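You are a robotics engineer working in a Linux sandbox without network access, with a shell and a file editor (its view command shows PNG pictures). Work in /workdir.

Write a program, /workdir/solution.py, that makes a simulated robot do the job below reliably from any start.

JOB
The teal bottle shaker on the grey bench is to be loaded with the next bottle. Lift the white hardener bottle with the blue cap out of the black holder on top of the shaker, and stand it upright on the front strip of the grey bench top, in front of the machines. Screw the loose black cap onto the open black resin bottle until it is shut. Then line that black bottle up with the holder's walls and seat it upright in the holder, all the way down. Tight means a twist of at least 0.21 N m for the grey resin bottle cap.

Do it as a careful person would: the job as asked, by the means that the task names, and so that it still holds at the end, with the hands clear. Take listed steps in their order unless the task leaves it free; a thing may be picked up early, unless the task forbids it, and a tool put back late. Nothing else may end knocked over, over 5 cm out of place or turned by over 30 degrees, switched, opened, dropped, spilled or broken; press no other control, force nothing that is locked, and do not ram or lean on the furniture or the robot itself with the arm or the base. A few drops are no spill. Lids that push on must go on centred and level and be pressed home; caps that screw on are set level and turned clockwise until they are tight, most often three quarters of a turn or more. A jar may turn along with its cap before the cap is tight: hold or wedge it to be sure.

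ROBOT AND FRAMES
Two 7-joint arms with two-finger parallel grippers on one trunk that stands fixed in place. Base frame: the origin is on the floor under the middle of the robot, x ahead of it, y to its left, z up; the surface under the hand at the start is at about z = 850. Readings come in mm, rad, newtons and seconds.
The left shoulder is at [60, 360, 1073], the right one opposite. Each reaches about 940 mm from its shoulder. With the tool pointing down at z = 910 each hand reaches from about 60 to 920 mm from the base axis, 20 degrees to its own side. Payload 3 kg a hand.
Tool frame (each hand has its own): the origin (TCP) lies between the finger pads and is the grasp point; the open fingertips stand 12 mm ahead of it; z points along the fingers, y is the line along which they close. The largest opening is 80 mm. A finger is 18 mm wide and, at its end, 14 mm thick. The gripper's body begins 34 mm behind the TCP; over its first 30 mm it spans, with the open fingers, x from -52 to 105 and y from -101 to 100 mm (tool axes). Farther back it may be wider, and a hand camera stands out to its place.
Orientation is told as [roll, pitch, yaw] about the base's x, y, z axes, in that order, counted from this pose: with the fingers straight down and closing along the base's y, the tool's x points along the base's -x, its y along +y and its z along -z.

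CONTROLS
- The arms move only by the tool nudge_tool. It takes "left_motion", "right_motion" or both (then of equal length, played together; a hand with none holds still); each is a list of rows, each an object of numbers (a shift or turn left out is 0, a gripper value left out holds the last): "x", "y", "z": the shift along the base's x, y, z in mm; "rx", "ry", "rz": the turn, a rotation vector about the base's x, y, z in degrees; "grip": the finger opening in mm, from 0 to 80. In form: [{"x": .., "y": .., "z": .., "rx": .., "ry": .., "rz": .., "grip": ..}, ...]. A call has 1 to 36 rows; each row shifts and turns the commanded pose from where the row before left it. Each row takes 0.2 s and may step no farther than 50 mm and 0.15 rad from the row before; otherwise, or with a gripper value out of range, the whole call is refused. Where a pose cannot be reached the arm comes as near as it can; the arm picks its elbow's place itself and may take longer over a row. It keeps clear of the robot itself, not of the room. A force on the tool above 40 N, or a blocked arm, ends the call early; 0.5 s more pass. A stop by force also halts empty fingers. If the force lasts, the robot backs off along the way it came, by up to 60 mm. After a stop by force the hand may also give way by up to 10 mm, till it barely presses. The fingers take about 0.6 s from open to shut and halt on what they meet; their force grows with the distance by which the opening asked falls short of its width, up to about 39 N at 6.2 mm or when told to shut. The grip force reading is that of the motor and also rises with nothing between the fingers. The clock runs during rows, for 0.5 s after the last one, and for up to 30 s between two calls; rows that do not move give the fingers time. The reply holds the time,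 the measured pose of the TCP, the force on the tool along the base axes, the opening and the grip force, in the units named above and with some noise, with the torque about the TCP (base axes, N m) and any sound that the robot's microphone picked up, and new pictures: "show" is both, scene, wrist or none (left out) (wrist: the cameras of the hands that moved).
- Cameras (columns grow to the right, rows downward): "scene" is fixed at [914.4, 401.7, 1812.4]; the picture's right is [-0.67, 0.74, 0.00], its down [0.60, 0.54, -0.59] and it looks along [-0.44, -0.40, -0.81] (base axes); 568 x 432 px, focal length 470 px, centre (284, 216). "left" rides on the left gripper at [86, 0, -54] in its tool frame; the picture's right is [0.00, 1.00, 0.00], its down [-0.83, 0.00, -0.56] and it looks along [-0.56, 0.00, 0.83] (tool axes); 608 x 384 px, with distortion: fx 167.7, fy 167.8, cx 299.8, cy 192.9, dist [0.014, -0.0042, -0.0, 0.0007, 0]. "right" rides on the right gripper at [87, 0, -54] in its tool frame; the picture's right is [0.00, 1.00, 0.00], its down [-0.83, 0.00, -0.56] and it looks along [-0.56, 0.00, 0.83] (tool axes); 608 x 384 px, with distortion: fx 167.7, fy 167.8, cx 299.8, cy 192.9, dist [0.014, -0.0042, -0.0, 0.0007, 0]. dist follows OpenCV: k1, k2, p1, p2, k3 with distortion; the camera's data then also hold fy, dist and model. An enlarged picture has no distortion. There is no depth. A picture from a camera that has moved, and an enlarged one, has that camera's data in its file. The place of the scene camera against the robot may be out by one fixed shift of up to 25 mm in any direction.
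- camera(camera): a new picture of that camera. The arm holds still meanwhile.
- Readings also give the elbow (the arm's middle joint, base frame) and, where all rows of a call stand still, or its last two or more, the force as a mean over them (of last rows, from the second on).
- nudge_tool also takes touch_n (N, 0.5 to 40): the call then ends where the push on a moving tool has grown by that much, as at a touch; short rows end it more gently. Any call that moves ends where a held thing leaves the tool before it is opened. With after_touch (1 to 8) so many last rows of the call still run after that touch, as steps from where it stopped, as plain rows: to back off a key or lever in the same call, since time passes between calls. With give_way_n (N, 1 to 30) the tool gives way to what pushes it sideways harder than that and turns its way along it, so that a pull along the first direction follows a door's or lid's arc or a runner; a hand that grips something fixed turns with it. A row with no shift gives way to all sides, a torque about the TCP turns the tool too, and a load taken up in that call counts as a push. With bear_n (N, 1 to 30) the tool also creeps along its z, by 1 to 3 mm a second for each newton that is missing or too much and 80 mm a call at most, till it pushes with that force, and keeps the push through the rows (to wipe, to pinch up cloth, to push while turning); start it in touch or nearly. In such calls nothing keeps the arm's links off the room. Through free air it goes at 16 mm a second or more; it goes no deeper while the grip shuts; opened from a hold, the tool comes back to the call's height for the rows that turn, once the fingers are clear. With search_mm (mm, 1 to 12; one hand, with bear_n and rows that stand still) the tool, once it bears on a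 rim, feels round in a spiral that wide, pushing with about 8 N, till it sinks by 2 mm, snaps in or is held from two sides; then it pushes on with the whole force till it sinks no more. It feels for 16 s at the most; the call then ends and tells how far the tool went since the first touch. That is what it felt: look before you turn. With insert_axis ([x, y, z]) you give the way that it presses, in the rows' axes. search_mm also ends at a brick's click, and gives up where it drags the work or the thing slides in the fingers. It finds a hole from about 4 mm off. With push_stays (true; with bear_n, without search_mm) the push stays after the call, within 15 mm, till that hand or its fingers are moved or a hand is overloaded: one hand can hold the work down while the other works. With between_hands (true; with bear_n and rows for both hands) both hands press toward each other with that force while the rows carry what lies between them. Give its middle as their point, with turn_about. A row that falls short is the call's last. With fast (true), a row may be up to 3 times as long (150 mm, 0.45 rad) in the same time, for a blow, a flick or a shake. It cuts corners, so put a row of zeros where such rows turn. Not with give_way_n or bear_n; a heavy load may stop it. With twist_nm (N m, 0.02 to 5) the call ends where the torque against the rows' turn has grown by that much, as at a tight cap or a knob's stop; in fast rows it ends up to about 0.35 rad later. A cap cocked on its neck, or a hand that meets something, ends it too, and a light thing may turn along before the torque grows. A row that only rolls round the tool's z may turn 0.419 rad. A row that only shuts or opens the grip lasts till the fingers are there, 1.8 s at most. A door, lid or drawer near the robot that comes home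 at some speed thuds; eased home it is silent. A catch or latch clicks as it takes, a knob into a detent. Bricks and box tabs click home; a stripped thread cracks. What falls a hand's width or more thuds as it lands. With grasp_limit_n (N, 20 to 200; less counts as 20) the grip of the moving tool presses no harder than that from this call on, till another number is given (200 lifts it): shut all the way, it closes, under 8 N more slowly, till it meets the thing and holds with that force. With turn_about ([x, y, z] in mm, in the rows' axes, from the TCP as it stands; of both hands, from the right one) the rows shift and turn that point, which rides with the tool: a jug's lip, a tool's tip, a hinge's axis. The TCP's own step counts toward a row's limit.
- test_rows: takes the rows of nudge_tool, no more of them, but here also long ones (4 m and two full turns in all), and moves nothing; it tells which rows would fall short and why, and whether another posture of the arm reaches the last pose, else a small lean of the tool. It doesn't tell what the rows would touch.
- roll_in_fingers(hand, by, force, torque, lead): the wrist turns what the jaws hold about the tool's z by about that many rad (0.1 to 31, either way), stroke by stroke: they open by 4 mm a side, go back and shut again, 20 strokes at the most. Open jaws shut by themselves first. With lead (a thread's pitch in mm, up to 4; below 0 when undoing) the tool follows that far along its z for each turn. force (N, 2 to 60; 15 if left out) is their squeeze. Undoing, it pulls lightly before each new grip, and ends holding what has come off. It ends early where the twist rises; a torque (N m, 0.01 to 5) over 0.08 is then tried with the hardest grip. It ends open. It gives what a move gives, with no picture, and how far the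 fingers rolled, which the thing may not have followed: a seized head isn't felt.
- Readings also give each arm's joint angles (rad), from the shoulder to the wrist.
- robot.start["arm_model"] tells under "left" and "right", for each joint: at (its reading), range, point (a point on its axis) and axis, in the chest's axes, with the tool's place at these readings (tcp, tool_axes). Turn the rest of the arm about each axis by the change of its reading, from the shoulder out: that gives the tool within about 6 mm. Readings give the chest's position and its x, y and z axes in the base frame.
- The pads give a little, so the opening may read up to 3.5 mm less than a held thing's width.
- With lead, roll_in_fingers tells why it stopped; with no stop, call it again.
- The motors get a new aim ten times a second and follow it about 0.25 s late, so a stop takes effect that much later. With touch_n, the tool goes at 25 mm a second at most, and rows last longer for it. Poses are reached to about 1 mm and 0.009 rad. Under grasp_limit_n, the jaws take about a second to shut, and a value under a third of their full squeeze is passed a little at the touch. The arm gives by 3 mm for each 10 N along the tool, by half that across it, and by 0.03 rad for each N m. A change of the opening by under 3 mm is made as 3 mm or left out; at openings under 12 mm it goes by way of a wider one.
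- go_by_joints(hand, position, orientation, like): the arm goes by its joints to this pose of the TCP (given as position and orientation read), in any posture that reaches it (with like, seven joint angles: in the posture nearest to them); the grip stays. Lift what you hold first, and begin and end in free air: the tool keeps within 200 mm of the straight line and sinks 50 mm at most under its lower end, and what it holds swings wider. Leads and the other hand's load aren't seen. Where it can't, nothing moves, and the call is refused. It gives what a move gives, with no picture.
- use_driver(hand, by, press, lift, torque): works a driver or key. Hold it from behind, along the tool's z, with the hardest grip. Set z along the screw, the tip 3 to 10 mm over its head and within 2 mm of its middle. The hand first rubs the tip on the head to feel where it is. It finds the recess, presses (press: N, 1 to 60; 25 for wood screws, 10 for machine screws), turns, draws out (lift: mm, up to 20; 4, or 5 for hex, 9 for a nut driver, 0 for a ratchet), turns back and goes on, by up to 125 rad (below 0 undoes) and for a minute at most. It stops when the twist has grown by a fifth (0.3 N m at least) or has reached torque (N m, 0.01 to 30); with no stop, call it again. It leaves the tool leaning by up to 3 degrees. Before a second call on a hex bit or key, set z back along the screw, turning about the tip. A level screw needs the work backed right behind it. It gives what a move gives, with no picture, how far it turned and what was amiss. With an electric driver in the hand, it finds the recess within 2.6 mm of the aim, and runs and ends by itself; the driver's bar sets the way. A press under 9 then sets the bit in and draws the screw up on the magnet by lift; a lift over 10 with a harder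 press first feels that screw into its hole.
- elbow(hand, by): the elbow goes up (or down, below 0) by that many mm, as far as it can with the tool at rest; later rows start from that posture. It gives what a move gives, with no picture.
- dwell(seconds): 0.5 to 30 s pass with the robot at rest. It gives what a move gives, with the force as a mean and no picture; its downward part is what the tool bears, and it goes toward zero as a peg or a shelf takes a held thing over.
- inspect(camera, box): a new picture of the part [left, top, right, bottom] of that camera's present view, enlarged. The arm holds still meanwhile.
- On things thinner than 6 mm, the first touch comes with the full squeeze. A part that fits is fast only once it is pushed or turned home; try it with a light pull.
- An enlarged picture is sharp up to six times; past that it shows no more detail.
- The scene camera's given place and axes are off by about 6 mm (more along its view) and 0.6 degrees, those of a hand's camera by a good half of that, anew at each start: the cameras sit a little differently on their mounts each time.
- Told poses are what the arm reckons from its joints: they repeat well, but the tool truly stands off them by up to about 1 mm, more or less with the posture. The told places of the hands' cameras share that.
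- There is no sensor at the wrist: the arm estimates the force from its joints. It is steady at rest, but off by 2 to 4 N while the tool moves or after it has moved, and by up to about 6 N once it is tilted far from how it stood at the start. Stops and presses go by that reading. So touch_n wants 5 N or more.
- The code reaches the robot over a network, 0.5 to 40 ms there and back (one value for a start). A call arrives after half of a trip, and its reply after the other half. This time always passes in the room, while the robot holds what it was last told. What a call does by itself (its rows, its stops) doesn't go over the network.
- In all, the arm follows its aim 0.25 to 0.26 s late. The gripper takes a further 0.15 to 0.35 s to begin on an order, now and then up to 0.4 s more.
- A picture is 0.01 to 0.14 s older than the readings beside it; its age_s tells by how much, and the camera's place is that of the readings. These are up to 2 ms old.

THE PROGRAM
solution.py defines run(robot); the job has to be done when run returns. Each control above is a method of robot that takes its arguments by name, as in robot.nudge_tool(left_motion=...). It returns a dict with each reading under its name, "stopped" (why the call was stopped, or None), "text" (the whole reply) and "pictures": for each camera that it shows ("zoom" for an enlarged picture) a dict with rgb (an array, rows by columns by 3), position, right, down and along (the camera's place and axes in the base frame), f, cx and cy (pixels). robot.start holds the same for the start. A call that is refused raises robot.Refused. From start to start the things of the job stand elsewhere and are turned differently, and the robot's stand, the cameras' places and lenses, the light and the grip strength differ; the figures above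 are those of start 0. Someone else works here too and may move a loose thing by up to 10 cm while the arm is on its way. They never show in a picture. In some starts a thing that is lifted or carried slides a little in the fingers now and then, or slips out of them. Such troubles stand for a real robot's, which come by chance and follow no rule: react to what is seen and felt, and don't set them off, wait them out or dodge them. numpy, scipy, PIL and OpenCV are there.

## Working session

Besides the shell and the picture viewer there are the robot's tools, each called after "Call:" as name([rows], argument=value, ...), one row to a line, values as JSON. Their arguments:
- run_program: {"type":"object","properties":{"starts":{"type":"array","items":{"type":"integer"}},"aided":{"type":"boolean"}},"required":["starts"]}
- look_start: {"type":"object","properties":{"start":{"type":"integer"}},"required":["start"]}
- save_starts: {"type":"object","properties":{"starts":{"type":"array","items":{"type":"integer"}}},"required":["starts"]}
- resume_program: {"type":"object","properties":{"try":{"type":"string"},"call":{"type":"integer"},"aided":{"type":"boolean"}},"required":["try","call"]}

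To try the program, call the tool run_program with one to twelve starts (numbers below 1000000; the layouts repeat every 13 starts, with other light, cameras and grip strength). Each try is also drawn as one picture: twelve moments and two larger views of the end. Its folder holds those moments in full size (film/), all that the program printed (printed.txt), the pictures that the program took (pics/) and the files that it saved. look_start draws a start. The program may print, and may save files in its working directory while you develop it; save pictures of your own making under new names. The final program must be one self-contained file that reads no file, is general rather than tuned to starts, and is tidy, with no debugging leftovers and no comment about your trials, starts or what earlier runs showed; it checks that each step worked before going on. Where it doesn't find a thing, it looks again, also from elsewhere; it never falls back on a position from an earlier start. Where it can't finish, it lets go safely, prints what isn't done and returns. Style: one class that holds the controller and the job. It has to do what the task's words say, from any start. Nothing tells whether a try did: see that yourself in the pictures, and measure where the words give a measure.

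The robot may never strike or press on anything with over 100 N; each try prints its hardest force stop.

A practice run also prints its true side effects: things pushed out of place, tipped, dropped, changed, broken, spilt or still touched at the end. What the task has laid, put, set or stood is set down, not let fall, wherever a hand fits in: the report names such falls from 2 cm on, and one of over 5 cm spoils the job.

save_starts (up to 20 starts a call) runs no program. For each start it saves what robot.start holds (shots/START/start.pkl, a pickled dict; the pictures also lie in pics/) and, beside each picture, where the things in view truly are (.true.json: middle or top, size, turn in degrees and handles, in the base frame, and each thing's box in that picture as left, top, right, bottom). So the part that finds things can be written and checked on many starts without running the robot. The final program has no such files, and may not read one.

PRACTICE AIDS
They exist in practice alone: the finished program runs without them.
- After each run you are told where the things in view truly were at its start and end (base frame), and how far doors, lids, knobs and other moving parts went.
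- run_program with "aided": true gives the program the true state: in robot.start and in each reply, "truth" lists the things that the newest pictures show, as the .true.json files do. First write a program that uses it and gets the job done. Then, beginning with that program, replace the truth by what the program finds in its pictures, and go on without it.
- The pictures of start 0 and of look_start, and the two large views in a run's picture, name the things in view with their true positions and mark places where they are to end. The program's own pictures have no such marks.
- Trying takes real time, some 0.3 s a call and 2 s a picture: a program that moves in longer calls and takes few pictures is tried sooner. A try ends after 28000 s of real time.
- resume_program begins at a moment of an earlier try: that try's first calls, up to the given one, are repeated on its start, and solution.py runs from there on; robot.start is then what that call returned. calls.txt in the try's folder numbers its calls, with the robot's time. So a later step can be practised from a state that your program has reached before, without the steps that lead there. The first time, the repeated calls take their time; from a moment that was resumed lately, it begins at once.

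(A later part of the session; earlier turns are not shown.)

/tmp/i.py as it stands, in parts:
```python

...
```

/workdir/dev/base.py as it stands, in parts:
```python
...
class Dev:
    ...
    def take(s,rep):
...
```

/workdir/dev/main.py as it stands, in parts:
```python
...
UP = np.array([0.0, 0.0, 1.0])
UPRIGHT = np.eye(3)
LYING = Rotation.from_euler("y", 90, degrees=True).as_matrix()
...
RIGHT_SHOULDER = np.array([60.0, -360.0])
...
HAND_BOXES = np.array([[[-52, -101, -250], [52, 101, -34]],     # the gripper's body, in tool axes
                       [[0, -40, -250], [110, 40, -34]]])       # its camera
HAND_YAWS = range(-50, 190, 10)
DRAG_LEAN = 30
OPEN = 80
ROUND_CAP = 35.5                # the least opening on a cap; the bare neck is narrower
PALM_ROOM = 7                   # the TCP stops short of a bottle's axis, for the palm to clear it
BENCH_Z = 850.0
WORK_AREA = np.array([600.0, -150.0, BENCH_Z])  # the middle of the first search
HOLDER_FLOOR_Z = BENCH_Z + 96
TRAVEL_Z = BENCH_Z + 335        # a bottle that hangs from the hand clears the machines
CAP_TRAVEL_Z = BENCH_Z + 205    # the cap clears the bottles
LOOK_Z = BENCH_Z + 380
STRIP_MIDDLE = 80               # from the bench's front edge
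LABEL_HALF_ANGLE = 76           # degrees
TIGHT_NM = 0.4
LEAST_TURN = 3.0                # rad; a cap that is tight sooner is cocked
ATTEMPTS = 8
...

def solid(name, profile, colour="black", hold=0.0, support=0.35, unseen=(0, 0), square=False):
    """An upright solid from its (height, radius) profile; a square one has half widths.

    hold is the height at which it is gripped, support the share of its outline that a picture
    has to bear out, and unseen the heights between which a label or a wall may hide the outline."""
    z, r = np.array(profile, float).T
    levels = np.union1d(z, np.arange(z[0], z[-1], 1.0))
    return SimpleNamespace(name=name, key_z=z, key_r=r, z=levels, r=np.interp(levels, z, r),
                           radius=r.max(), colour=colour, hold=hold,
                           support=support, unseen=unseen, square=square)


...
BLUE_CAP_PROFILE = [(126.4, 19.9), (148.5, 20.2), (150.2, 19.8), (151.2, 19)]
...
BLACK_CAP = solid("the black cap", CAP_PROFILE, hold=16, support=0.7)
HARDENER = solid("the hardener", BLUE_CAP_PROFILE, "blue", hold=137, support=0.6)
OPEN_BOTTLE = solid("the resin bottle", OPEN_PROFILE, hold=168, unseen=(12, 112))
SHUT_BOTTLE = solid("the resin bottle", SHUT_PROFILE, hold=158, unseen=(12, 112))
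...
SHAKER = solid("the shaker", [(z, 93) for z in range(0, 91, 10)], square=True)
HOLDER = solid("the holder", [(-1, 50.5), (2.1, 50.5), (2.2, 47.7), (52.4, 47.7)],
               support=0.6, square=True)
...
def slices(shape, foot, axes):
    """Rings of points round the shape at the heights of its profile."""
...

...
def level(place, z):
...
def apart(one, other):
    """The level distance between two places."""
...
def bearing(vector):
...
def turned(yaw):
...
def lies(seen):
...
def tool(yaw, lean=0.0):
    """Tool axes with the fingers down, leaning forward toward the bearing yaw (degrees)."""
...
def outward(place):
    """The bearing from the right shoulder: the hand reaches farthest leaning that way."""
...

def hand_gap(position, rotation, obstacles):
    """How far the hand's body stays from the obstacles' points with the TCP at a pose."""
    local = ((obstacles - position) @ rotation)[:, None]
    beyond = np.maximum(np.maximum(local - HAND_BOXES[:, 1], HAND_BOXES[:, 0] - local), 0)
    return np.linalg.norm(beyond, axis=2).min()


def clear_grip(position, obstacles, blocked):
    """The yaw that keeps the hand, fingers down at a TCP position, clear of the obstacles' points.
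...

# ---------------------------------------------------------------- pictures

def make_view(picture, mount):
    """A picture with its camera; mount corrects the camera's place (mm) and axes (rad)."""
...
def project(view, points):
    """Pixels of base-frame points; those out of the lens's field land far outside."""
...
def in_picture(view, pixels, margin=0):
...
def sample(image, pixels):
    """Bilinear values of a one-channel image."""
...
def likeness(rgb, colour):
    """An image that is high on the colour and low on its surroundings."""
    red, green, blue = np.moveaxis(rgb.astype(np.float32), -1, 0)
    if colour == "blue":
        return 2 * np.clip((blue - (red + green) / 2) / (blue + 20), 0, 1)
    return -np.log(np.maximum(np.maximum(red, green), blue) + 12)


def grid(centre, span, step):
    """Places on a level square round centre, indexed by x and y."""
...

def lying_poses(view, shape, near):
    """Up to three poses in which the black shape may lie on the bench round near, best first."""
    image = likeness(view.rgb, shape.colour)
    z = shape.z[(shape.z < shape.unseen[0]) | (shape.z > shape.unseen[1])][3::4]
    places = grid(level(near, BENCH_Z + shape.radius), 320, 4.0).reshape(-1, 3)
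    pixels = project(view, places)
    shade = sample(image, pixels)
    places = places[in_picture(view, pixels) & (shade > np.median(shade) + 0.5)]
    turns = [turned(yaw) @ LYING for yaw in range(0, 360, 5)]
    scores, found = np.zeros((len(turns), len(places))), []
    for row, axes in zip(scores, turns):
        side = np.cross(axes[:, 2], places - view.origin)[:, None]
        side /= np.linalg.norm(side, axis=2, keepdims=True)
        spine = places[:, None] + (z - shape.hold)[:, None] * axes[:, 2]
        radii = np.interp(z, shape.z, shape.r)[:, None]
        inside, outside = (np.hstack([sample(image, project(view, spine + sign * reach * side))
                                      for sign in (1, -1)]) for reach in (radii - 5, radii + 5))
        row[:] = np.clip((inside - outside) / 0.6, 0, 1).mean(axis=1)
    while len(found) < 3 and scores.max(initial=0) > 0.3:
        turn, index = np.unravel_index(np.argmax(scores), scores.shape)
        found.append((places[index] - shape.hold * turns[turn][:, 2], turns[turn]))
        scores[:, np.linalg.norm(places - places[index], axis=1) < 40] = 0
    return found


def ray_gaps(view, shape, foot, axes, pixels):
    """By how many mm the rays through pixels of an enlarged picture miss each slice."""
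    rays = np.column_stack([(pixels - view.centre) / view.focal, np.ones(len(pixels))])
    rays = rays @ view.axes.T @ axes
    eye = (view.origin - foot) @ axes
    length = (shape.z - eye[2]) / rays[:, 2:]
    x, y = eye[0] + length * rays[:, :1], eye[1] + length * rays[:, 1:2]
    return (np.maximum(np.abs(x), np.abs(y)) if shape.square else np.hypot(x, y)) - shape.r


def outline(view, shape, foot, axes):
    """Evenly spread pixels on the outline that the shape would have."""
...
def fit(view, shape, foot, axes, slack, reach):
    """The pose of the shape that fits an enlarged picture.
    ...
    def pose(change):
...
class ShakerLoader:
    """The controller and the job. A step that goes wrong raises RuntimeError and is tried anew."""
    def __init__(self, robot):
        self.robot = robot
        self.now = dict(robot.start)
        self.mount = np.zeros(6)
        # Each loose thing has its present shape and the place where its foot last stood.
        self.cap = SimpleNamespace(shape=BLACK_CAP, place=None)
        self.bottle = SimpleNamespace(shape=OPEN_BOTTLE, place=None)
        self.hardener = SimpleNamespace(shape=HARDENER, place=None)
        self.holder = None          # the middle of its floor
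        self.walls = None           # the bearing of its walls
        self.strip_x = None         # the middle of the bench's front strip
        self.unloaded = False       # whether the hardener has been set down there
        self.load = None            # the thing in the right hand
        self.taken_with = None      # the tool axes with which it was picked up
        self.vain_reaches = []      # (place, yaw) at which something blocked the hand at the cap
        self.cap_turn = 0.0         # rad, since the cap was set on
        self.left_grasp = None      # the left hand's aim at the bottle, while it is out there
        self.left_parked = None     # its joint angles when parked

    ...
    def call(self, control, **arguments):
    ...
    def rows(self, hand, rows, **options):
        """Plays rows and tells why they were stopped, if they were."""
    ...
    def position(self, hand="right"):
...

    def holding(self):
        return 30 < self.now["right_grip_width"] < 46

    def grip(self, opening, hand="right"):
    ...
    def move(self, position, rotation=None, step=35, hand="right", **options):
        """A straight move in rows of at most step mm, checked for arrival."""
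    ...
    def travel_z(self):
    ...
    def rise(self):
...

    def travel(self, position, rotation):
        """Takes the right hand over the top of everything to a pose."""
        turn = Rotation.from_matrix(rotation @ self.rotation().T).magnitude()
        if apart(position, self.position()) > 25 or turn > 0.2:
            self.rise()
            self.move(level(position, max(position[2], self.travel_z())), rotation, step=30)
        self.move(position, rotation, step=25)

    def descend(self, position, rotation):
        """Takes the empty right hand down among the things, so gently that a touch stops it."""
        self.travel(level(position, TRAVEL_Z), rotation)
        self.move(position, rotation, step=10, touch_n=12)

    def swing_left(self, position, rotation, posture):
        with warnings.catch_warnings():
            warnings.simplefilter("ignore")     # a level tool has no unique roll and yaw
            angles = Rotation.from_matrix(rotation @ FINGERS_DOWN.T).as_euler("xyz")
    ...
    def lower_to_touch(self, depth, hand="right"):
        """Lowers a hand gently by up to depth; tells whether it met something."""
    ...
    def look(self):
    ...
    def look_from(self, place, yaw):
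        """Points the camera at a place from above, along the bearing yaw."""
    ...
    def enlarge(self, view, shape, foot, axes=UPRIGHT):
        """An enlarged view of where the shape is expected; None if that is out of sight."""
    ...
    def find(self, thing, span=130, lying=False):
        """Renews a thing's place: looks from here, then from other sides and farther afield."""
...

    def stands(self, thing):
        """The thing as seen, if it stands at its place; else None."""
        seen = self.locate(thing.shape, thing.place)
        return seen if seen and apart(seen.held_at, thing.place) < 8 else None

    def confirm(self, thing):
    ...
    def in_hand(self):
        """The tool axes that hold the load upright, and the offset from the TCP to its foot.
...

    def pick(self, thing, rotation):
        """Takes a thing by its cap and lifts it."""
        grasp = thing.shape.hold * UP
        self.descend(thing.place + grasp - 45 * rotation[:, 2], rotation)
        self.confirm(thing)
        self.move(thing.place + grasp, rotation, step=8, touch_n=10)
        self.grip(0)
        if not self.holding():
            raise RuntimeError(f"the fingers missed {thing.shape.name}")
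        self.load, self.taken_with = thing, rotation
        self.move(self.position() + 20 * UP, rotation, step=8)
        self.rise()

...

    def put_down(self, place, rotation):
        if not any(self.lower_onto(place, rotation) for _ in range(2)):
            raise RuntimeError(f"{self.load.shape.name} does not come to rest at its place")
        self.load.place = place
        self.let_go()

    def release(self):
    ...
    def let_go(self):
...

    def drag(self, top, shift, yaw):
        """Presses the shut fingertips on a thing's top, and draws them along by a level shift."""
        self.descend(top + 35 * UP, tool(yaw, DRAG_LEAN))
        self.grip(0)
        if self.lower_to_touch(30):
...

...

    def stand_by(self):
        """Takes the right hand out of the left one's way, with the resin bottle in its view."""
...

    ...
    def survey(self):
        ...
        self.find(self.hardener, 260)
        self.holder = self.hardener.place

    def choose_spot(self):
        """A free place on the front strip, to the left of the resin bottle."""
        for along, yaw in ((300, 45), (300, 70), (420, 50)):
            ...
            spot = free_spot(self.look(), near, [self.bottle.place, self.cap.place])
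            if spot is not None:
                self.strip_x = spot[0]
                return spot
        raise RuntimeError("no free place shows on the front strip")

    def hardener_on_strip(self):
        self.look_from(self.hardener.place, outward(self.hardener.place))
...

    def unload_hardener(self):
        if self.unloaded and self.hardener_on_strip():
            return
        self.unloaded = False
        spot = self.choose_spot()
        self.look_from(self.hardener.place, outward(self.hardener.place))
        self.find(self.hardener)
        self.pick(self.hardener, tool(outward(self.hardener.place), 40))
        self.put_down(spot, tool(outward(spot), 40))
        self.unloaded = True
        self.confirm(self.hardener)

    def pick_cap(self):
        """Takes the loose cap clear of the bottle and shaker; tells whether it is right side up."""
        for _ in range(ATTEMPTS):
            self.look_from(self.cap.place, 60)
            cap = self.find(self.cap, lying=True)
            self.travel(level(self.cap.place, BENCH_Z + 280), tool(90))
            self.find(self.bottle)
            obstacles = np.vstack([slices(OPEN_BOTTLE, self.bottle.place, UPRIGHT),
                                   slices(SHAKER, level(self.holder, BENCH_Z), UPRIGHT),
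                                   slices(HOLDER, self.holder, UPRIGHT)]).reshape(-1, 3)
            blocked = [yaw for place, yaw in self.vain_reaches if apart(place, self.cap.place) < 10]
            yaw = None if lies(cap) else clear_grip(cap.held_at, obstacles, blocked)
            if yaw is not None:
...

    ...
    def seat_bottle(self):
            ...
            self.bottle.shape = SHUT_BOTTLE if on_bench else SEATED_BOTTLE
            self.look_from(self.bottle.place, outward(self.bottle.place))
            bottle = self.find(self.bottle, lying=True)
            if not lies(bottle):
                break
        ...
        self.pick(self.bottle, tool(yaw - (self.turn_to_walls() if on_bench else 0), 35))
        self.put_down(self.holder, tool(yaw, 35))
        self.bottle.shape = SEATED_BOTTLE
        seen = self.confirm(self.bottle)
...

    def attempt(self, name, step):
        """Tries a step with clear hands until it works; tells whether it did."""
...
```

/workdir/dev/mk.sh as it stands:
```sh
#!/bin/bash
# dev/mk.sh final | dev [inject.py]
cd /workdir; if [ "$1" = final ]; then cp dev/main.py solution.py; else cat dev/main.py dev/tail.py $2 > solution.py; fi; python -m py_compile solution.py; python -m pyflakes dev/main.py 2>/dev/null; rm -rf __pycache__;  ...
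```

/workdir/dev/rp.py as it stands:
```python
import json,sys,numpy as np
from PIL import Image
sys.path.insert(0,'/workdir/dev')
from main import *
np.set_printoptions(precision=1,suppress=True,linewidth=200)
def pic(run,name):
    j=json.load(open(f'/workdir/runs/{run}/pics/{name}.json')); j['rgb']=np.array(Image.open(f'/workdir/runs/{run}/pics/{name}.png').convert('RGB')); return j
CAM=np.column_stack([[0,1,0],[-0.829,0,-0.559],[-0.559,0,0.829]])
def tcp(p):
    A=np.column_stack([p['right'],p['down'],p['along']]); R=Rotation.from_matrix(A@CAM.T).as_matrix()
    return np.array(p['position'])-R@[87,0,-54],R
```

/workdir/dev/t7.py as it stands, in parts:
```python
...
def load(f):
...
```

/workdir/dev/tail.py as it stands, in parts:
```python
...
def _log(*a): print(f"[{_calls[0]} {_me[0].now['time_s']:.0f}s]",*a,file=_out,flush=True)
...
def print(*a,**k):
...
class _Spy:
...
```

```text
truly, at the start (base frame, mm): hardener bottle middle [835.0, -236.0, 1020.0], turned 173.0 degrees; resin bench front edge top [610.0, 310.0, 850.0], turned -90.0 degrees; grey resin bottle middle [608.0, -156.0, 934.0], turned -88.0 degrees; grey resin bottle cap middle [600.0, -300.0, 860.0], turned 90.0 degrees; hardener bottle cap middle [835.0, -236.0, 1087.0], turned 173.0 degrees; ultrasonic cleaner lid middle [854.0, 80.0, 1005.0], turned to -0.0 degrees (shut 0.0, open 95.0); sooty hot end middle [620.0, 100.0, 873.0], turned -90.0 degrees; bottle shaker mix button middle [745.0, -225.0, 898.0], slid to -0.0 (shut 0.0, open 3.0); sooty hot end middle [620.0, 30.0, 873.0], turned -90.0 degrees; bottle shaker power switch middle [745.0, -185.0, 902.0], turned to -7.0 degrees (shut -7.0, open 7.0); ultrasonic cleaner power switch middle [773.0, 150.0, 902.0], turned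 to -7.0 degrees (shut -7.0, open 7.0); ultrasonic cleaner clean button middle [774.0, 105.0, 898.0], slid to -0.0 (shut 0.0, open 3.0); bottle shaker holder middle [840.0, -240.0, 960.0], slid to -0.0 (shut -8.0, open 8.0); curing chamber door middle [762.0, 416.0, 1044.0], turned to 0.0 degrees (shut 0.0, open 110.0); stirring stick middle [747.0, -510.0, 920.0], turned 90.0 degrees; bottle shaker plug middle [790.0, -395.0, 882.0], turned 90.0 degrees
truly, at the end (base frame, mm): hardener bottle middle [561.0, 276.0, 882.0], turned -151.0 degrees; resin bench front edge top [610.0, 310.0, 850.0], turned -90.0 degrees; grey resin bottle middle [608.0, -156.0, 934.0], turned -88.0 degrees; bottle shaker holder well top [840.0, -240.0, 946.0], turned -90.0 degrees; sooty hot end middle [620.0, 100.0, 873.0], turned -90.0 degrees; sooty hot end middle [620.0, 30.0, 873.0], turned -90.0 degrees; ultrasonic cleaner lid middle [854.0, 80.0, 1005.0], turned to -0.0 degrees (shut 0.0, open 95.0); ultrasonic cleaner power switch middle [773.0, 150.0, 902.0], turned to -7.0 degrees (shut -7.0, open 7.0); ultrasonic cleaner clean button middle [774.0, 105.0, 898.0], slid to -0.0 (shut 0.0, open 3.0); hardener bottle cap middle [528.0, 335.0, 882.0], turned -151.0 degrees; curing chamber door middle [762.0, 416.0, 1044.0], turned to 0.0 degrees (shut 0.0, open 110.0)
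truly, parts that move: ultrasonic cleaner lid turns from 0 (shut) to 95 (open) degrees: -0 at the start, -0 to -0 on the way, -0 at the end; bottle shaker mix button slides from 0 (shut) to 3 (open) mm: -0 at the start, -0 to -0 on the way, -0 at the end; bottle shaker power switch turns from -7 (shut) to 7 (open) degrees: -7 at the start, -7 to -7 on the way, -7 at the end; ultrasonic cleaner power switch turns from -7 (shut) to 7 (open) degrees: -7 at the start, -7 to -7 on the way, -7 at the end; ultrasonic cleaner clean button slides from 0 (shut) to 3 (open) mm: -0 at the start, -0 to -0 on the way, -0 at the end; bottle shaker holder slides from -8 (shut) to 8 (open) mm: -0 at the start, -0 to -0 on the way, -0 at the end; curing chamber door turns from 0 (shut) to 110 (open) degrees: 0 at the start, 0 to 0 on the way, 0 at the end; vacuum pot power switch turns from -7 (shut) to 7 (open) degrees: -7 at the start, -7 to -7 on the way, -7 at the end
Traceback (most recent call last):
  File "solution.py", line 1099, in run
    at=me.position(); me.clear_hands(); me.look_from(me.hardener.place,outward(me.hardener.place)); c,a,t=_T(me)
                                                                                                          ~~^^^^
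  File "solution.py", line 1091, in _T
    r=me.call('camera',camera='scene'); r=me.call('camera',camera='right')
  File "solution.py", line 465, in call
    reply = getattr(self.robot, control)(**arguments)
  File "solution.py", line 1059, in f
    if control=='camera': me.wide=r['pictures']['right']
                                  ~~~~~~~~~~~~~^^^^^^^^^
KeyError: 'right'
```

```bash
cd /workdir
sed -i "s/if control=='camera': me.wide=r\['pictures'\]\['right'\]/if control=='camera': me.wide=r['pictures'].get('right')/" dev/tail.py
for s in 527 529 531; do grep -h mount runs/040_start$s/log.txt; tail -4 runs/040_start$s/calls.txt | tr '\n' ';'; echo; done; cat dev/state.py
python - <<'E'
import sys,glob,pickle; sys.path.insert(0,'dev')
import numpy as np
out={}
for s,X0,Y0 in ((527,510,360),(529,510,360),(531,610,310)):
    f=sorted(glob.glob(f'runs/040_start{s}/f0*.pkl'))[-1]; d=pickle.load(open(f,'rb')); print(s,f,d['mount'],d['tcp'])
E
```

```text
[33 28s] mount [-4.4 -3.3 -2.6] [-0.01, 0.32, -0.09] worst 0.24 [4, 4]
58 64.8 s dwell;59 66.3 s nudge_tool;60 67.2 s nudge_tool;61 67.2 s camera;
[32 27s] mount [-1.2 -3.1  3. ] [0.16, -0.43, -0.04] worst 0.25 [4, 4]
56 61.6 s dwell;57 63.0 s nudge_tool;58 63.9 s nudge_tool;59 63.9 s camera;
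[33 29s] mount [2.4 1.8 0.7] [0.1, 0.12, 0.28] worst 0.28 [4, 4]
61 66.3 s dwell;62 68.0 s nudge_tool;63 68.9 s nudge_tool;64 68.9 s camera;
STATE={(589,-120):([-2.2,-2.1,2.4,-0.11,-0.04,0.13],560,360),(564,-86):([-2.7,3.5,0.7,0.27,0.26,-0.14],560,360)}
527 runs/040_start527/f013.pkl [-4.42632929e+00 -3.29649888e+00 -2.59551277e+00 -1.58517099e-04
  5.59841948e-03 -1.60834566e-03] [ 712.5 -197.5 1116.8]
529 runs/040_start529/f013.pkl [-1.19066585e+00 -3.14255025e+00  3.02547861e+00  2.80776477e-03
 -7.57150733e-03 -6.70818873e-04] [ 712.2 -196.2 1118. ]
531 runs/040_start531/f014.pkl [2.42599085e+00 1.81783151e+00 7.08091886e-01 1.68522646e-03
 2.01835818e-03 4.92771268e-03] [ 610.5  187.1 1185. ]
```

```bash
cd /workdir; cat > dev/inj_exp2.py <<'E'

# resumed after the hardener toppled: takes pictures, then tries a cap grip from the truth
def _T(me):
    r=me.call('camera',camera='scene'); r=me.call('camera',camera='right')
    c=np.array(_truth['hardener bottle']['centre']); p=np.array(_truth['hardener bottle cap']['centre']); return c,(p-c)/np.linalg.norm(p-c),_truth['hardener bottle']['tilt']
def run(robot):
    me=_me[0]=ShakerLoader(_Spy(robot)); m,X0,Y0=CASE
    me.mount=np.r_[m[:3],np.radians(m[3:])]; me.holder=np.array([X0+230.,Y0-550,946]); me.strip_x=X0
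    me.hardener.place=level(me.position()+60*turned(outward(me.position()))[:,0],850)
    for i,yaw in enumerate((outward(me.hardener.place),100,-40)):
        me.look_from(me.hardener.place,yaw); c,a,t=_T(me); v=me.look(); ax=turned(bearing(a))@LYING
        z=me.enlarge(v,OPEN_BOTTLE,c-74*a,ax); z2=me.enlarge(v,HARDENER,c-74*a,ax)
        pickle.dump(dict(wide=v.picture,zoom=z and z.picture,capzoom=z2 and z2.picture,mount=me.mount,c=c,a=a,near=me.hardener.place),open(f'ly{i}.pkl','wb'))
    if t<80 or abs(c[2]-882)>6: return
    P=c+63*a+PALM_ROOM*UP; best=None
    corners=np.array([q for box in HAND_BOXES for q in product(*box.T)])
    for flip,lean,roll in product((0,180),(0,15,30),(0,-12,12,-24,24)):
        yaw=(bearing(a)+flip+100)%360-100
        R=Rotation.from_rotvec(a*roll,degrees=True).as_matrix()@tool(yaw,lean if flip else -lean)
        w=P+corners@R.T; reach=np.linalg.norm(P-210*R[:,2]-[60,-360,1073])
        if -55<yaw<215 and w[:,2].min()>865 and reach<785 and w[:,0].max()<me.holder[0]-75:
            s=lean+abs(roll)
            if best is None or s<best[0]: best=(s,R,yaw,lean,roll,reach)
    if best is None: print('NO GRIP',P-me.holder*[1,1,0]); return
    R=best[1]; print('GRIP',best[2:])
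    try:
        me.travel(level(P,1100)-60*R[:,2],R); me.move(P-60*R[:,2],R,step=20); me.move(P,R,step=10,touch_n=12)
        print('w',me.grip(0))
        for dz in (50,50,50):
            me.move(me.position()+dz*UP,step=12); c,a,t=_T(me); print('lift',me.position(),'tilt',t,'w',me.now['right_grip_width'],c-me.position(),me.now['right_contact_force'])
        me.call('dwell',seconds=3); c,a,t=_T(me); print('dwell tilt',t,c-me.position())
        me.move(me.position(),tool(outward(P),40)); c,a,t=_T(me); print('turned tilt',t,c-me.position())
        me.call('dwell',seconds=3); c,a,t=_T(me); print('dwell tilt',t,c-me.position())
    except RuntimeError as e: print('ERR',e)
E
(cat dev/inj_exp2.py; echo "CASE=([2.4,1.8,0.7,0.1,0.12,0.28],610,310)") > /tmp/i.py; dev/mk.sh dev /tmp/i.py
```

```text
1114 solution.py
```

Call:
resume_program(try="040_start531", call=63, aided=true)

```text
start 531: the program ran to its end; ended at 109 s after 42 calls; force stops 0; side effects: epoxy b tipped; epoxy b/cap is still touched; epoxy b/cap was dropped, not set down; picture: runs/041_start531/film.png
truly, at the start (base frame, mm): hardener bottle middle [835.0, -236.0, 1020.0], turned 173.0 degrees; resin bench front edge top [610.0, 310.0, 850.0], turned -90.0 degrees; grey resin bottle middle [608.0, -156.0, 934.0], turned -88.0 degrees; grey resin bottle cap middle [600.0, -300.0, 860.0], turned 90.0 degrees; hardener bottle cap middle [835.0, -236.0, 1087.0], turned 173.0 degrees; ultrasonic cleaner lid middle [854.0, 80.0, 1005.0], turned to -0.0 degrees (shut 0.0, open 95.0); sooty hot end middle [620.0, 100.0, 873.0], turned -90.0 degrees; bottle shaker mix button middle [745.0, -225.0, 898.0], slid to -0.0 (shut 0.0, open 3.0); sooty hot end middle [620.0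, 30.0, 873.0], turned -90.0 degrees; bottle shaker power switch middle [745.0, -185.0, 902.0], turned to -7.0 degrees (shut -7.0, open 7.0); ultrasonic cleaner power switch middle [773.0, 150.0, 902.0], turned to -7.0 degrees (shut -7.0, open 7.0); ultrasonic cleaner clean button middle [774.0, 105.0, 898.0], slid to -0.0 (shut 0.0, open 3.0); bottle shaker holder middle [840.0, -240.0, 960.0], slid to -0.0 (shut -8.0, open 8.0); curing chamber door middle [762.0, 416.0, 1044.0], turned to 0.0 degrees (shut 0.0, open 110.0); stirring stick middle [747.0, -510.0, 920.0], turned 90.0 degrees; bottle shaker plug middle [790.0, -395.0, 882.0], turned 90.0 degrees
truly, at the end (base frame, mm): hardener bottle middle [506.0, 296.0, 991.0], turned 165.0 degrees; resin bench front edge top [610.0, 310.0, 850.0], turned -90.0 degrees; grey resin bottle middle [608.0, -156.0, 934.0], turned -88.0 degrees; hardener bottle cap middle [535.0, 338.0, 1036.0], turned 164.0 degrees; washed resin castle middle [610.0, 360.0, 882.0], turned -90.0 degrees; washed resin rabbit middle [614.0, 460.0, 882.0], turned -90.0 degrees; curing chamber door middle [762.0, 416.0, 1044.0], turned to 0.0 degrees (shut 0.0, open 110.0); curing chamber cure button middle [755.0, 412.0, 896.0], slid to -0.0 (shut 0.0, open 3.0); curing chamber min dial middle [750.0, 465.0, 896.0], turned to 0.0 degrees (shut 0.0, open 120.0); sooty hot end middle [620.0, 100.0, 873.0], turned -90.0 degrees; curing chamber power switch middle [754.0, 520.0, 902.0], turned to -7.0 degrees (shut -7.0, open 7.0); ultrasonic cleaner power switch middle [773.0, 150.0, 902.0], turned to -7.0 degrees (shut -7.0, open 7.0); sooty hot end middle [620.0, 30.0, 873.0], turned -90.0 degrees; ultrasonic cleaner clean button middle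 [774.0, 105.0, 898.0], slid to -0.0 (shut 0.0, open 3.0); ultrasonic cleaner lid middle [854.0, 80.0, 1005.0], turned to -0.0 degrees (shut 0.0, open 95.0); wet resin owl middle [628.0, 730.0, 884.0], turned -90.0 degrees
truly, parts that move: ultrasonic cleaner lid turns from 0 (shut) to 95 (open) degrees: -0 at the start, -0 to -0 on the way, -0 at the end; bottle shaker mix button slides from 0 (shut) to 3 (open) mm: -0 at the start, -0 to -0 on the way, -0 at the end; bottle shaker power switch turns from -7 (shut) to 7 (open) degrees: -7 at the start, -7 to -7 on the way, -7 at the end; ultrasonic cleaner power switch turns from -7 (shut) to 7 (open) degrees: -7 at the start, -7 to -7 on the way, -7 at the end; ultrasonic cleaner clean button slides from 0 (shut) to 3 (open) mm: -0 at the start, -0 to -0 on the way, -0 at the end; bottle shaker holder slides from -8 (shut) to 8 (open) mm: -0 at the start, -0 to -0 on the way, -0 at the end; curing chamber door turns from 0 (shut) to 110 (open) degrees: 0 at the start, 0 to 0 on the way, 0 at the end; vacuum pot power switch turns from -7 (shut) to 7 (open) degrees: -7 at the start, -7 to -7 on the way, -7 at the end
GRIP (119.21924669048462, 0, -24, np.float64(760.404739864819))
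w 38.8
lift [530.1 331.4 938.9] tilt 89 w 38.8 [ 33.9 -54.4  -7.9] [-0.5, 0.1, -2.2]
lift [529.6 331.4 988.9] tilt 89 w 38.8 [ 33.4 -54.4  -7.9] [0.1, -1.0, -2.8]
lift [ 529.8  330.9 1039.1] tilt 89 w 38.8 [ 34.2 -54.9  -8.1] [0.5, 0.5, -1.6]
dwell tilt 89 [ 34.  -55.   -8.3]
turned tilt 49 [-24.1 -35.1 -47.6]
dwell tilt 49 [-24.  -35.1 -48.5]
```

```bash
cd /workdir
python - <<'E'
import pickle,numpy as np
from PIL import Image
W=Image.new('RGB',(1216,3*256))
for i in range(3):
    d=pickle.load(open(f'runs/041_start531/ly{i}.pkl','rb'))
    for j,k in enumerate(('wide','zoom','capzoom')):
        if d[k]: W.paste(Image.fromarray(d[k]['rgb']).resize((405,256)),(405*j,256*i))
W.save('v/ly.png')
E
```

```text
(no output)
```

View /workdir/v/ly.png

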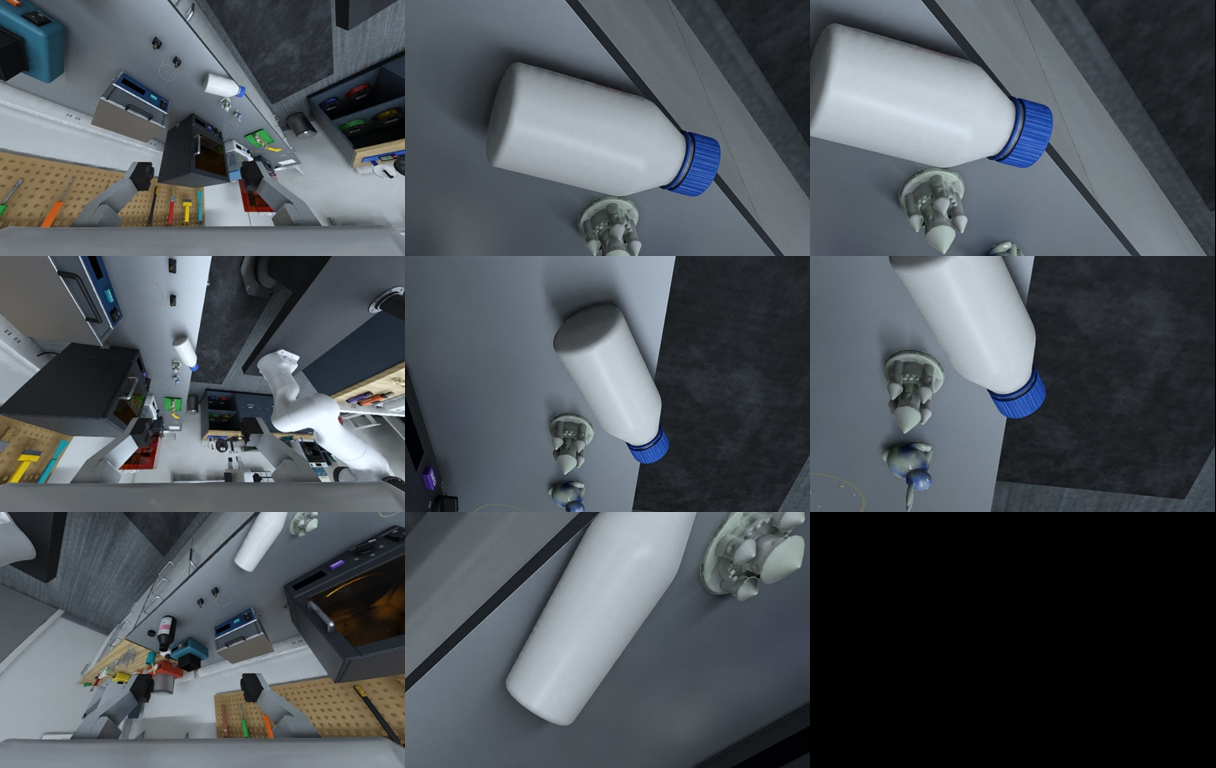

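```bash
cd /workdir; python - <<'E'
import re
s=open('dev/main.py').read()
def rep(a,b,n=1):
    global s
    assert s.count(a)==n,(s.count(a),a)
    s=s.replace(a,b)

rep('''HAND_YAWS = range(-50, 190, 10)
DRAG_LEAN = 30
''','''HAND_CORNERS = np.array([corner for box in HAND_BOXES for corner in product(*box.T)])
HAND_YAWS = range(-50, 190, 10)
HAND_LENGTH = 210               # from the wrist to the TCP
WRIST_REACH = 700               # from the shoulder, level, at the height of travel
DRAG_LEAN = 30
''')
rep('''LOOK_Z = BENCH_Z + 380
STRIP_MIDDLE = 80               # from the bench's front edge
''','''LOOK_Z = BENCH_Z + 380
HOVER = 83                      # a load's foot over the place that it is lowered onto
STRIP_MIDDLE = 80               # from the bench's front edge
ROW_FRONT = 66                  # the row of machines begins this far before the shaker's middle
''')
rep('''def solid(name, profile, colour="black", hold=0.0, support=0.35, unseen=(0, 0), square=False):
    """An upright solid from its (height, radius) profile; a square one has half widths.

    hold is the height at which it is gripped, support the share of its outline that a picture
    has to bear out, and unseen the heights between which a label or a wall may hide the outline."""
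    z, r = np.array(profile, float).T
    levels = np.union1d(z, np.arange(z[0], z[-1], 1.0))
    return SimpleNamespace(name=name, key_z=z, key_r=r, z=levels, r=np.interp(levels, z, r),
                           radius=r.max(), colour=colour, hold=hold,
                           support=support, unseen=unseen, square=square)
''','''def solid(name, profile, colour="black", hold=0.0, support=0.35, unseen=(0, 0), square=False,
          body=None):
    """An upright solid from its (height, radius) profile; a square one has half widths.

    hold is the height at which it is gripped, support the share of its outline that a picture
    has to bear out, and unseen the heights between which a label or a wall may hide the outline.
    body is a further, fainter part of it, which only tells which way it lies."""
    z, r = np.array(profile, float).T
    levels = np.union1d(z, np.arange(z[0], z[-1], 1.0))
    return SimpleNamespace(name=name, key_z=z, key_r=r, z=levels, r=np.interp(levels, z, r),
                           radius=body.radius if body else r.max(), colour=colour, hold=hold,
                           support=support, unseen=unseen, square=square, body=body)
''')
rep('''HARDENER = solid("the hardener", BLUE_CAP_PROFILE, "blue", hold=137, support=0.6)
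''','''HARDENER_BODY = solid("the hardener", [(0, 32), (95, 32), (122, 20)], "white")
HARDENER = solid("the hardener", BLUE_CAP_PROFILE, "blue", 137, support=0.6, body=HARDENER_BODY)
''')
a=s.index('def hand_gap('); b=s.index('# ---------------------------------------------------------------- pictures')
s=s[:a]+'''def wrist_yaw(rotation):
    """The hand's yaw, counted without a jump over the range of its wrist."""
    return (bearing(rotation[:, 1]) - 10) % 360 - 80


def hand_gap(position, rotation, obstacles):
    """How far the hand's body stays from the obstacles with the TCP at a pose."""
    local = ((obstacles.points - position) @ rotation)[:, None]
    beyond = np.maximum(np.maximum(local - HAND_BOXES[:, 1], HAND_BOXES[:, 0] - local), 0)
    foremost = position[0] + np.max(HAND_CORNERS @ rotation[0])
    return min(np.linalg.norm(beyond, axis=2).min(), obstacles.front_x - foremost)


def clear_yaw(positions, lean, obstacles, least_gap, blocked=()):
    """The yaw that keeps the leaning hand clear of the obstacles at some TCP positions.

    Yaws near the blocked ones are left out. None if no way is clear."""
    gaps = {yaw: min(hand_gap(position, tool(yaw, lean), obstacles) for position in positions)
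            for yaw in HAND_YAWS if all(abs(yaw - other) > 35 for other in blocked)}
    clear = [yaw for yaw in gaps if gaps[yaw] > least_gap]
    return max(clear, key=lambda yaw: min(gaps[yaw], 35) - abs(yaw - 80) / 30, default=None)


def can_take(position, rotation, obstacles):
    """Whether the hand reaches a pose at a lying bottle, and has room there."""
    return (-55 < wrist_yaw(rotation) < 215
            and apart(position - HAND_LENGTH * rotation[:, 2], RIGHT_SHOULDER) < WRIST_REACH
            and position[2] + np.min(HAND_CORNERS @ rotation[2]) > BENCH_Z + 20
            and hand_gap(position, rotation, obstacles) > 25)


def cap_grip(bottle, obstacles):
    """The tool axes that take a lying bottle by its cap, and those that then hold it upright.

    The hand leans away from the bottle's body, and may be rolled about it. None if none fit."""
    along = bottle.axes[:, 2]
    for lean, roll, side in product((10, 25, 40), (0, -18, 18), (1, -1)):
        rolled = Rotation.from_rotvec(roll * along, degrees=True).as_matrix()
        rotation = rolled @ tool(bearing(side * along), -side * lean)
        if can_take(bottle.held_at, rotation, obstacles):
            return rotation, tool(100 - 90 * side, side * (90 - lean))
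    return None


'''+s[b:]
rep('''    return -np.log(np.maximum(np.maximum(red, green), blue) + 12)
''','''    brightness = np.log(np.maximum(np.maximum(red, green), blue) + 12)
    return 4 * brightness if colour == "white" else -brightness
''')
a=s.index('def lying_poses('); b=s.index('def ray_gaps(')
s=s[:a]+'''def flank_scores(view, shape, image, feet, along):
    """For each foot place, how well the image shows the flanks of the lying shape (0 to 1)."""
    z = shape.z[(shape.z < shape.unseen[0]) | (shape.z > shape.unseen[1])][3::4]
    spine = feet[:, None] + z[:, None] * along
    side = np.cross(along, feet - view.origin)[:, None]
    side /= np.linalg.norm(side, axis=2, keepdims=True)
    radii = np.interp(z, shape.z, shape.r)[:, None]
    inside, outside = (np.hstack([sample(image, project(view, spine + sign * reach * side))
                                  for sign in (1, -1)]) for reach in (radii - 5, radii + 5))
    return np.clip((inside - outside) / 0.6, 0, 1).mean(axis=1)


def lying_poses(view, shape, near):
    """Up to three poses in which the shape may lie on the bench round near, best first."""
    parts = [(part, likeness(view.rgb, part.colour)) for part in (shape, shape.body) if part]
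    places = grid(level(near, BENCH_Z + shape.radius), 320, 4.0).reshape(-1, 3)
    pixels = project(view, places)
    shade = sample(likeness(view.rgb, shape.colour), pixels)
    places = places[in_picture(view, pixels) & (shade > np.median(shade) + 0.5)]
    turns = [turned(yaw) @ LYING for yaw in range(0, 360, 5)]
    scores = np.mean([[flank_scores(view, part, image, places - shape.hold * axes[:, 2], axes[:, 2])
                       for axes in turns] for part, image in parts], axis=0)
    found = []
    while len(found) < 3 and scores.max(initial=0) > 0.3:
        turn, index = np.unravel_index(np.argmax(scores), scores.shape)
        found.append((places[index] - shape.hold * turns[turn][:, 2], turns[turn]))
        scores[:, np.linalg.norm(places - places[index], axis=1) < 40] = 0
    return found


'''+s[b:]
rep('''        self.strip_x = None         # the middle of the bench's front strip
''','''        self.spot = None            # the hardener's place, in the middle of the front strip
''')
rep('''        self.taken_with = None      # the tool axes with which it was picked up
''','''        self.taken_with = None      # the tool axes with which it can be put back
''')
rep('''    def holding(self):
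''','''    def apron(self):
        """The bare place on the bench in front of the shaker."""
        return np.array([self.spot[0] + 50, self.holder[1], BENCH_Z])

    def obstacles(self, *standing):
        """What the hand has to keep clear of: points on things, and the machines' front."""
        solids = [(SHAKER, level(self.holder, BENCH_Z)), (HOLDER, self.holder)]
        solids += [(thing.shape, thing.place) for thing in standing]
        points = np.vstack([slices(shape, foot, UPRIGHT) for shape, foot in solids])
        return SimpleNamespace(points=points.reshape(-1, 3), front_x=self.holder[0] - ROW_FRONT)

    def holding(self):
''')
a=s.index('    def travel(self'); b=s.index('    def descend(self')
s=s[:a]+'''    def travel(self, position, rotation):
        """Takes the right hand over the top of everything to a pose."""
        turn = Rotation.from_matrix(rotation @ self.rotation().T).magnitude()
        if apart(position, self.position()) > 25 or turn > 0.2:
            self.rise()
            if abs(wrist_yaw(rotation) - wrist_yaw(self.rotation())) > 155:
                self.move(level(WORK_AREA, self.travel_z()), tool(90))  # the way the wrist allows
            if position[2] < self.travel_z() - 5:
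                self.move(level(position, self.travel_z()), rotation, step=30)
        self.move(position, rotation, step=25)

    def carry_low(self, place, rotation):
        """Takes the load straight to just above a place on the bench; the way has to be bare."""
        self.move(place + (self.load.shape.hold + HOVER) * UP, rotation, step=30)

'''+s[b:]
rep('''    def stands(self, thing):
''','''    def find_bottle(self, thing):
        """Finds a bottle that may have fallen. The next search is at its other possible level."""
        self.look_from(thing.place, outward(thing.place))
        try:
            return self.find(thing, lying=True)
        except RuntimeError:
            thing.place = self.holder if thing.place[2] == BENCH_Z else level(thing.place, BENCH_Z)
            raise

    def stands(self, thing):
''')
a=s.index('    def pick(self'); b=s.index('    def put_down(self')
s=s[:a]+'''    def take(self, thing, rotation):
        """Shuts the hand on a thing's cap and lifts it off; with rotation it stands upright."""
        self.grip(0)
        if not self.holding():
            raise RuntimeError(f"the fingers missed {thing.shape.name}")
        self.load, self.taken_with = thing, rotation
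        self.move(self.position() + 20 * UP, step=8)

    def pick(self, thing, rotation):
        """Takes a standing thing by its cap."""
        grasp = thing.place + thing.shape.hold * UP
        self.descend(grasp - 45 * rotation[:, 2], rotation)
        self.confirm(thing)
        self.move(grasp, rotation, step=8, touch_n=10)
        self.take(thing, rotation)

    def lower_onto(self, place, rotation):
        """Lowers the load upright until it rests; tells whether it rests at the place."""
        # How the load sits in the fingers does not show against the black holder.
        below = level(self.apron(), place[2]) if place[2] == HOLDER_FLOOR_Z else place
        self.travel(below + (self.load.shape.hold + HOVER) * UP, rotation)
        rotation, offset = self.in_hand()
        self.travel(place - offset + HOVER * UP, rotation)
        return self.lower_to_touch(100) and -6 < (self.position() + offset - place)[2] < 14

'''+s[b:]
a=s.index('    def drag(self'); b=s.index('    def stand_by(self')
s=s[:a]+'''    def drag(self, strokes, obstacles):
        """Presses the shut fingertips on a thing's top, and draws them along by a level shift.

        Of the strokes (top, shift), the first that has room and ends on the bench is made."""
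        for top, shift in strokes:
            yaw = clear_yaw([top + 10 * UP, top + shift + 10 * UP], DRAG_LEAN, obstacles, 5)
            if yaw is not None and (top + shift)[0] > self.spot[0] - 45:
                break
        else:
            raise RuntimeError("there is no room for the hand at the fallen thing")
        self.descend(top + 35 * UP, tool(yaw, DRAG_LEAN))
        self.grip(0)
        if self.lower_to_touch(30):
            stroke = [{"x": shift[0] / 12, "y": shift[1] / 12}] * 12
            self.rows("right", [{"z": -3}] + stroke + [{}])
        self.move(self.position() + 30 * UP, step=8)
        self.release()

    def draw_cap_out(self, cap, obstacles):
        """Drags the cap toward the open. One that stands on its edge is thereby tipped over."""
        if lies(cap):
            top = cap.foot + cap.shape.z.mean() * cap.axes[:, 2] + cap.shape.radius * UP
            ways = [cap.axes[:, 2], -cap.axes[:, 2]]
        else:
            top = cap.foot + cap.shape.z[-1] * UP
            ways = [turned(angle)[:, 0] for angle in range(0, 360, 30)]
        ways.sort(key=lambda way: -np.linalg.norm(obstacles.points - top - 45 * way, axis=1).min())
        self.drag([(top, 45 * way) for way in ways], obstacles)

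    def draw_bottle_out(self, bottle, obstacles):
        """Rolls or slides a lying bottle away from the machines."""
        _, across, along = bottle.axes.T
        back = min((across, -across, along, -along), key=lambda way: way[0])
        ridge = bottle.foot + bottle.shape.radius * UP
        self.drag([(ridge + height * along - lead * back, 55 * back)
                   for lead in (8, 0) for height in (65, 92, 25)], obstacles)

    def pick_hardener(self):
        """Takes the standing or lying hardener; gives the tool axes with which to set it down."""
        for _ in range(ATTEMPTS):
            hardener = self.find_bottle(self.hardener)
            if not lies(hardener):
                self.pick(self.hardener, tool(outward(self.hardener.place), 40))
                return tool(outward(self.spot), 40)
            self.find(self.bottle)
            grip = cap_grip(hardener, self.obstacles(self.bottle))
            if grip is not None:
                rotation, upright = grip
                self.descend(hardener.held_at, rotation)
                self.take(self.hardener, upright)
                return upright
            self.draw_bottle_out(hardener, self.obstacles(self.bottle))
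        raise RuntimeError("the hand does not get at the lying hardener")

    def raise_bottle(self, bottle):
        """Takes the lying resin bottle a step toward standing on the strip in front of the shaker.

        Too near the machines, it is drawn toward the robot. Taken with the camera on the side of
        its foot, it is laid down again the other way round. Else it is stood up."""
        along = bottle.axes[:, 2]
        position = bottle.foot + 72 * along + PALM_ROOM * UP
        self.bottle.place = level(position, BENCH_Z)
        grips = [(tool(bearing(way)), lean) for way, lean in ((-along, -90), (along, 0))]
        grips = [grip for grip in grips if can_take(position, grip[0], self.obstacles())]
        if not grips:
            self.draw_bottle_out(bottle, self.obstacles())
            return
        taken_with, lean = grips[0]
        self.descend(position, taken_with)
        if not 64 < self.grip(0) < 76:
            raise RuntimeError("the fingers missed the lying resin bottle")
        aside = np.array([self.spot[0], self.holder[1], position[2] + 62])
        try:
            self.move(position + 62 * UP, taken_with, step=10)
            for rotation in (taken_with, tool(80), tool(135), tool(135, lean)):
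                self.move(aside, rotation, step=15)
        finally:
            if self.now["right_grip_width"] > 64:
                self.lower_to_touch(75)
            self.bottle.place = level(self.position(), BENCH_Z)
            self.let_go()
            self.travel(level(self.position(), TRAVEL_Z), tool(135))

'''+s[b:]
rep('''        self.holder = self.hardener.place

''','''        self.holder = self.hardener.place
        self.spot = self.choose_spot()

''')
rep('''            if spot is not None:
                self.strip_x = spot[0]
                return spot
''','''            if spot is not None:
                return spot
''')
a=s.index('    def hardener_on_strip('); b=s.index('    def pick_cap(')
s=s[:a]+'''    def unload_hardener(self):
        if self.unloaded:
            seen = self.find_bottle(self.hardener)
            self.unloaded = not lies(seen) and abs(seen.foot[0] - self.spot[0]) < 20
            if self.unloaded:
                return
        rotation = self.pick_hardener()
        # Once past the resin bottle it sinks, behind the strip and the small things on it.
        behind = self.spot + [80, -40, 0]
        self.travel(np.array([behind[0], self.bottle.place[1] + 120, TRAVEL_Z]), rotation)
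        for place in (behind, self.spot):
            self.carry_low(place, rotation)
        self.put_down(self.spot, rotation)
        self.unloaded = True
        self.confirm(self.hardener)

'''+s[b:]
rep('''            obstacles = np.vstack([slices(OPEN_BOTTLE, self.bottle.place, UPRIGHT),
                                   slices(SHAKER, level(self.holder, BENCH_Z), UPRIGHT),
                                   slices(HOLDER, self.holder, UPRIGHT)]).reshape(-1, 3)
''','''            obstacles = self.obstacles(self.bottle)
''')
rep('clear_grip(cap.held_at, obstacles, blocked)','clear_yaw([cap.held_at], 0, obstacles, 10, blocked)')
rep('''            self.look_from(self.bottle.place, outward(self.bottle.place))
            bottle = self.find(self.bottle, lying=True)
''','''            bottle = self.find_bottle(self.bottle)
''')
rep('''        self.put_down(self.holder, tool(yaw, 35))
''','''        if on_bench and apart(self.bottle.place, self.apron()) < 135:
            self.carry_low(self.apron(), tool(yaw, 35))
        self.put_down(self.holder, tool(yaw, 35))
''')
open('dev/main.py','w').write(s)
E
grep -n strip_x dev/main.py; dev/mk.sh final; cp dev/main_v6.py solution.py
cat > dev/t9.py <<'E'
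import sys,pickle,glob,time; sys.path.insert(0,'dev')
from rp import *
m=None
for f in sorted(glob.glob('runs/0*/ly?.pkl')):
    d=pickle.load(open(f,'rb')); v=make_view(d['wide'],d['mount']); t=time.time(); P=lying_poses(v,HARDENER,d['near']); t=time.time()-t
    cap=d['c']+63*d['a']; print(f[5:],'%.1fs'%t,[( (ft+137*ax[:,2]-cap).round().tolist()[:2],round((bearing(ax[:,2])-bearing(d['a'])+180)%360-180)) for ft,ax in P])
    if d['capzoom'] and P:
        r=fit(make_view(d['capzoom'],d['mount']),HARDENER,*P[0],(0.3,10,10,0.15,0.005,0),8); print('   fit',r.held_at-cap,'%.1f'%((bearing(r.axes[:,2])-bearing(d['a'])+180)%360-180),'sup %.2f'%r.support)
for n in ('071','074','076','080','084'):
    v=make_view(pic('039_start507',n+'_right'),np.zeros(6)); print(n,[((ft+137*ax[:,2]).round().tolist()[:2],round(bearing(ax[:,2]))) for ft,ax in lying_poses(v,HARDENER,np.array([690,-10,850.]))])
E
python dev/t9.py
```

```text
1096 solution.py
041_start531/ly0.pkl 0.5s [([-3.0, 6.0], 1), ([265.0, -218.0], -29), ([273.0, -258.0], 121)]
   fit [-0.4 -0.5 -0. ] -0.4 sup 0.68
041_start531/ly1.pkl 0.3s [([-7.0, 10.0], 1), ([261.0, -234.0], 156), ([261.0, -194.0], -19)]
   fit [-0.1 -0.2 -0. ] -0.4 sup 0.63
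041_start531/ly2.pkl 0.5s [([301.0, -278.0], 1), ([281.0, -206.0], -4), ([277.0, -342.0], 151)]
071 [([666.0, 62.0], 125), ([742.0, 166.0], 90), ([742.0, 126.0], -90)]
074 [([666.0, 62.0], 125), ([822.0, -122.0], -175), ([782.0, -122.0], -175)]
076 [([666.0, 62.0], 125), ([814.0, -122.0], -175), ([738.0, -138.0], 95)]
080 [([662.0, 70.0], 125)]
084 [([662.0, 58.0], 125), ([750.0, -186.0], 85), ([734.0, 142.0], 120)]
```

```bash
cd /workdir
cat > dev/inj_hard.py <<'E'

# resumed after the hardener toppled: only unloads it
def run(robot):
    me=_me[0]=ShakerLoader(_Spy(robot)); m,X0,Y0,b=CASE
    me.mount=np.r_[m[:3],np.radians(m[3:])]; me.holder=np.array([X0+230.,Y0-550,946]); me.spot=np.array([X0+1.,Y0-123,850])
    me.bottle.place=level(b,850); me.cap.place=np.array([X0-10.,Y0-610,850]); me.left_parked=list(me.now["left_joint angles"])
    me.hardener.place=level(me.position()+60*turned(outward(me.position()))[:,0],850)
    print(me.attempt('unload',me.unload_hardener)); me.attempt('clear',me.rise)
def INJECT(me,robot,control,k,where):
    if control=='nudge_tool': _log('R',where[-40:],me.position(),np.round(me.now['right_joint angles'],2).tolist(),me.now['right_grip_width'])
E
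(cat dev/inj_hard.py; echo "CASE=([-4.4,-3.3,-2.6,-0.01,0.32,-0.09],510,360,(533,-105))") > /tmp/i.py; dev/mk.sh dev /tmp/i.py
```

```text
1169 solution.py
```

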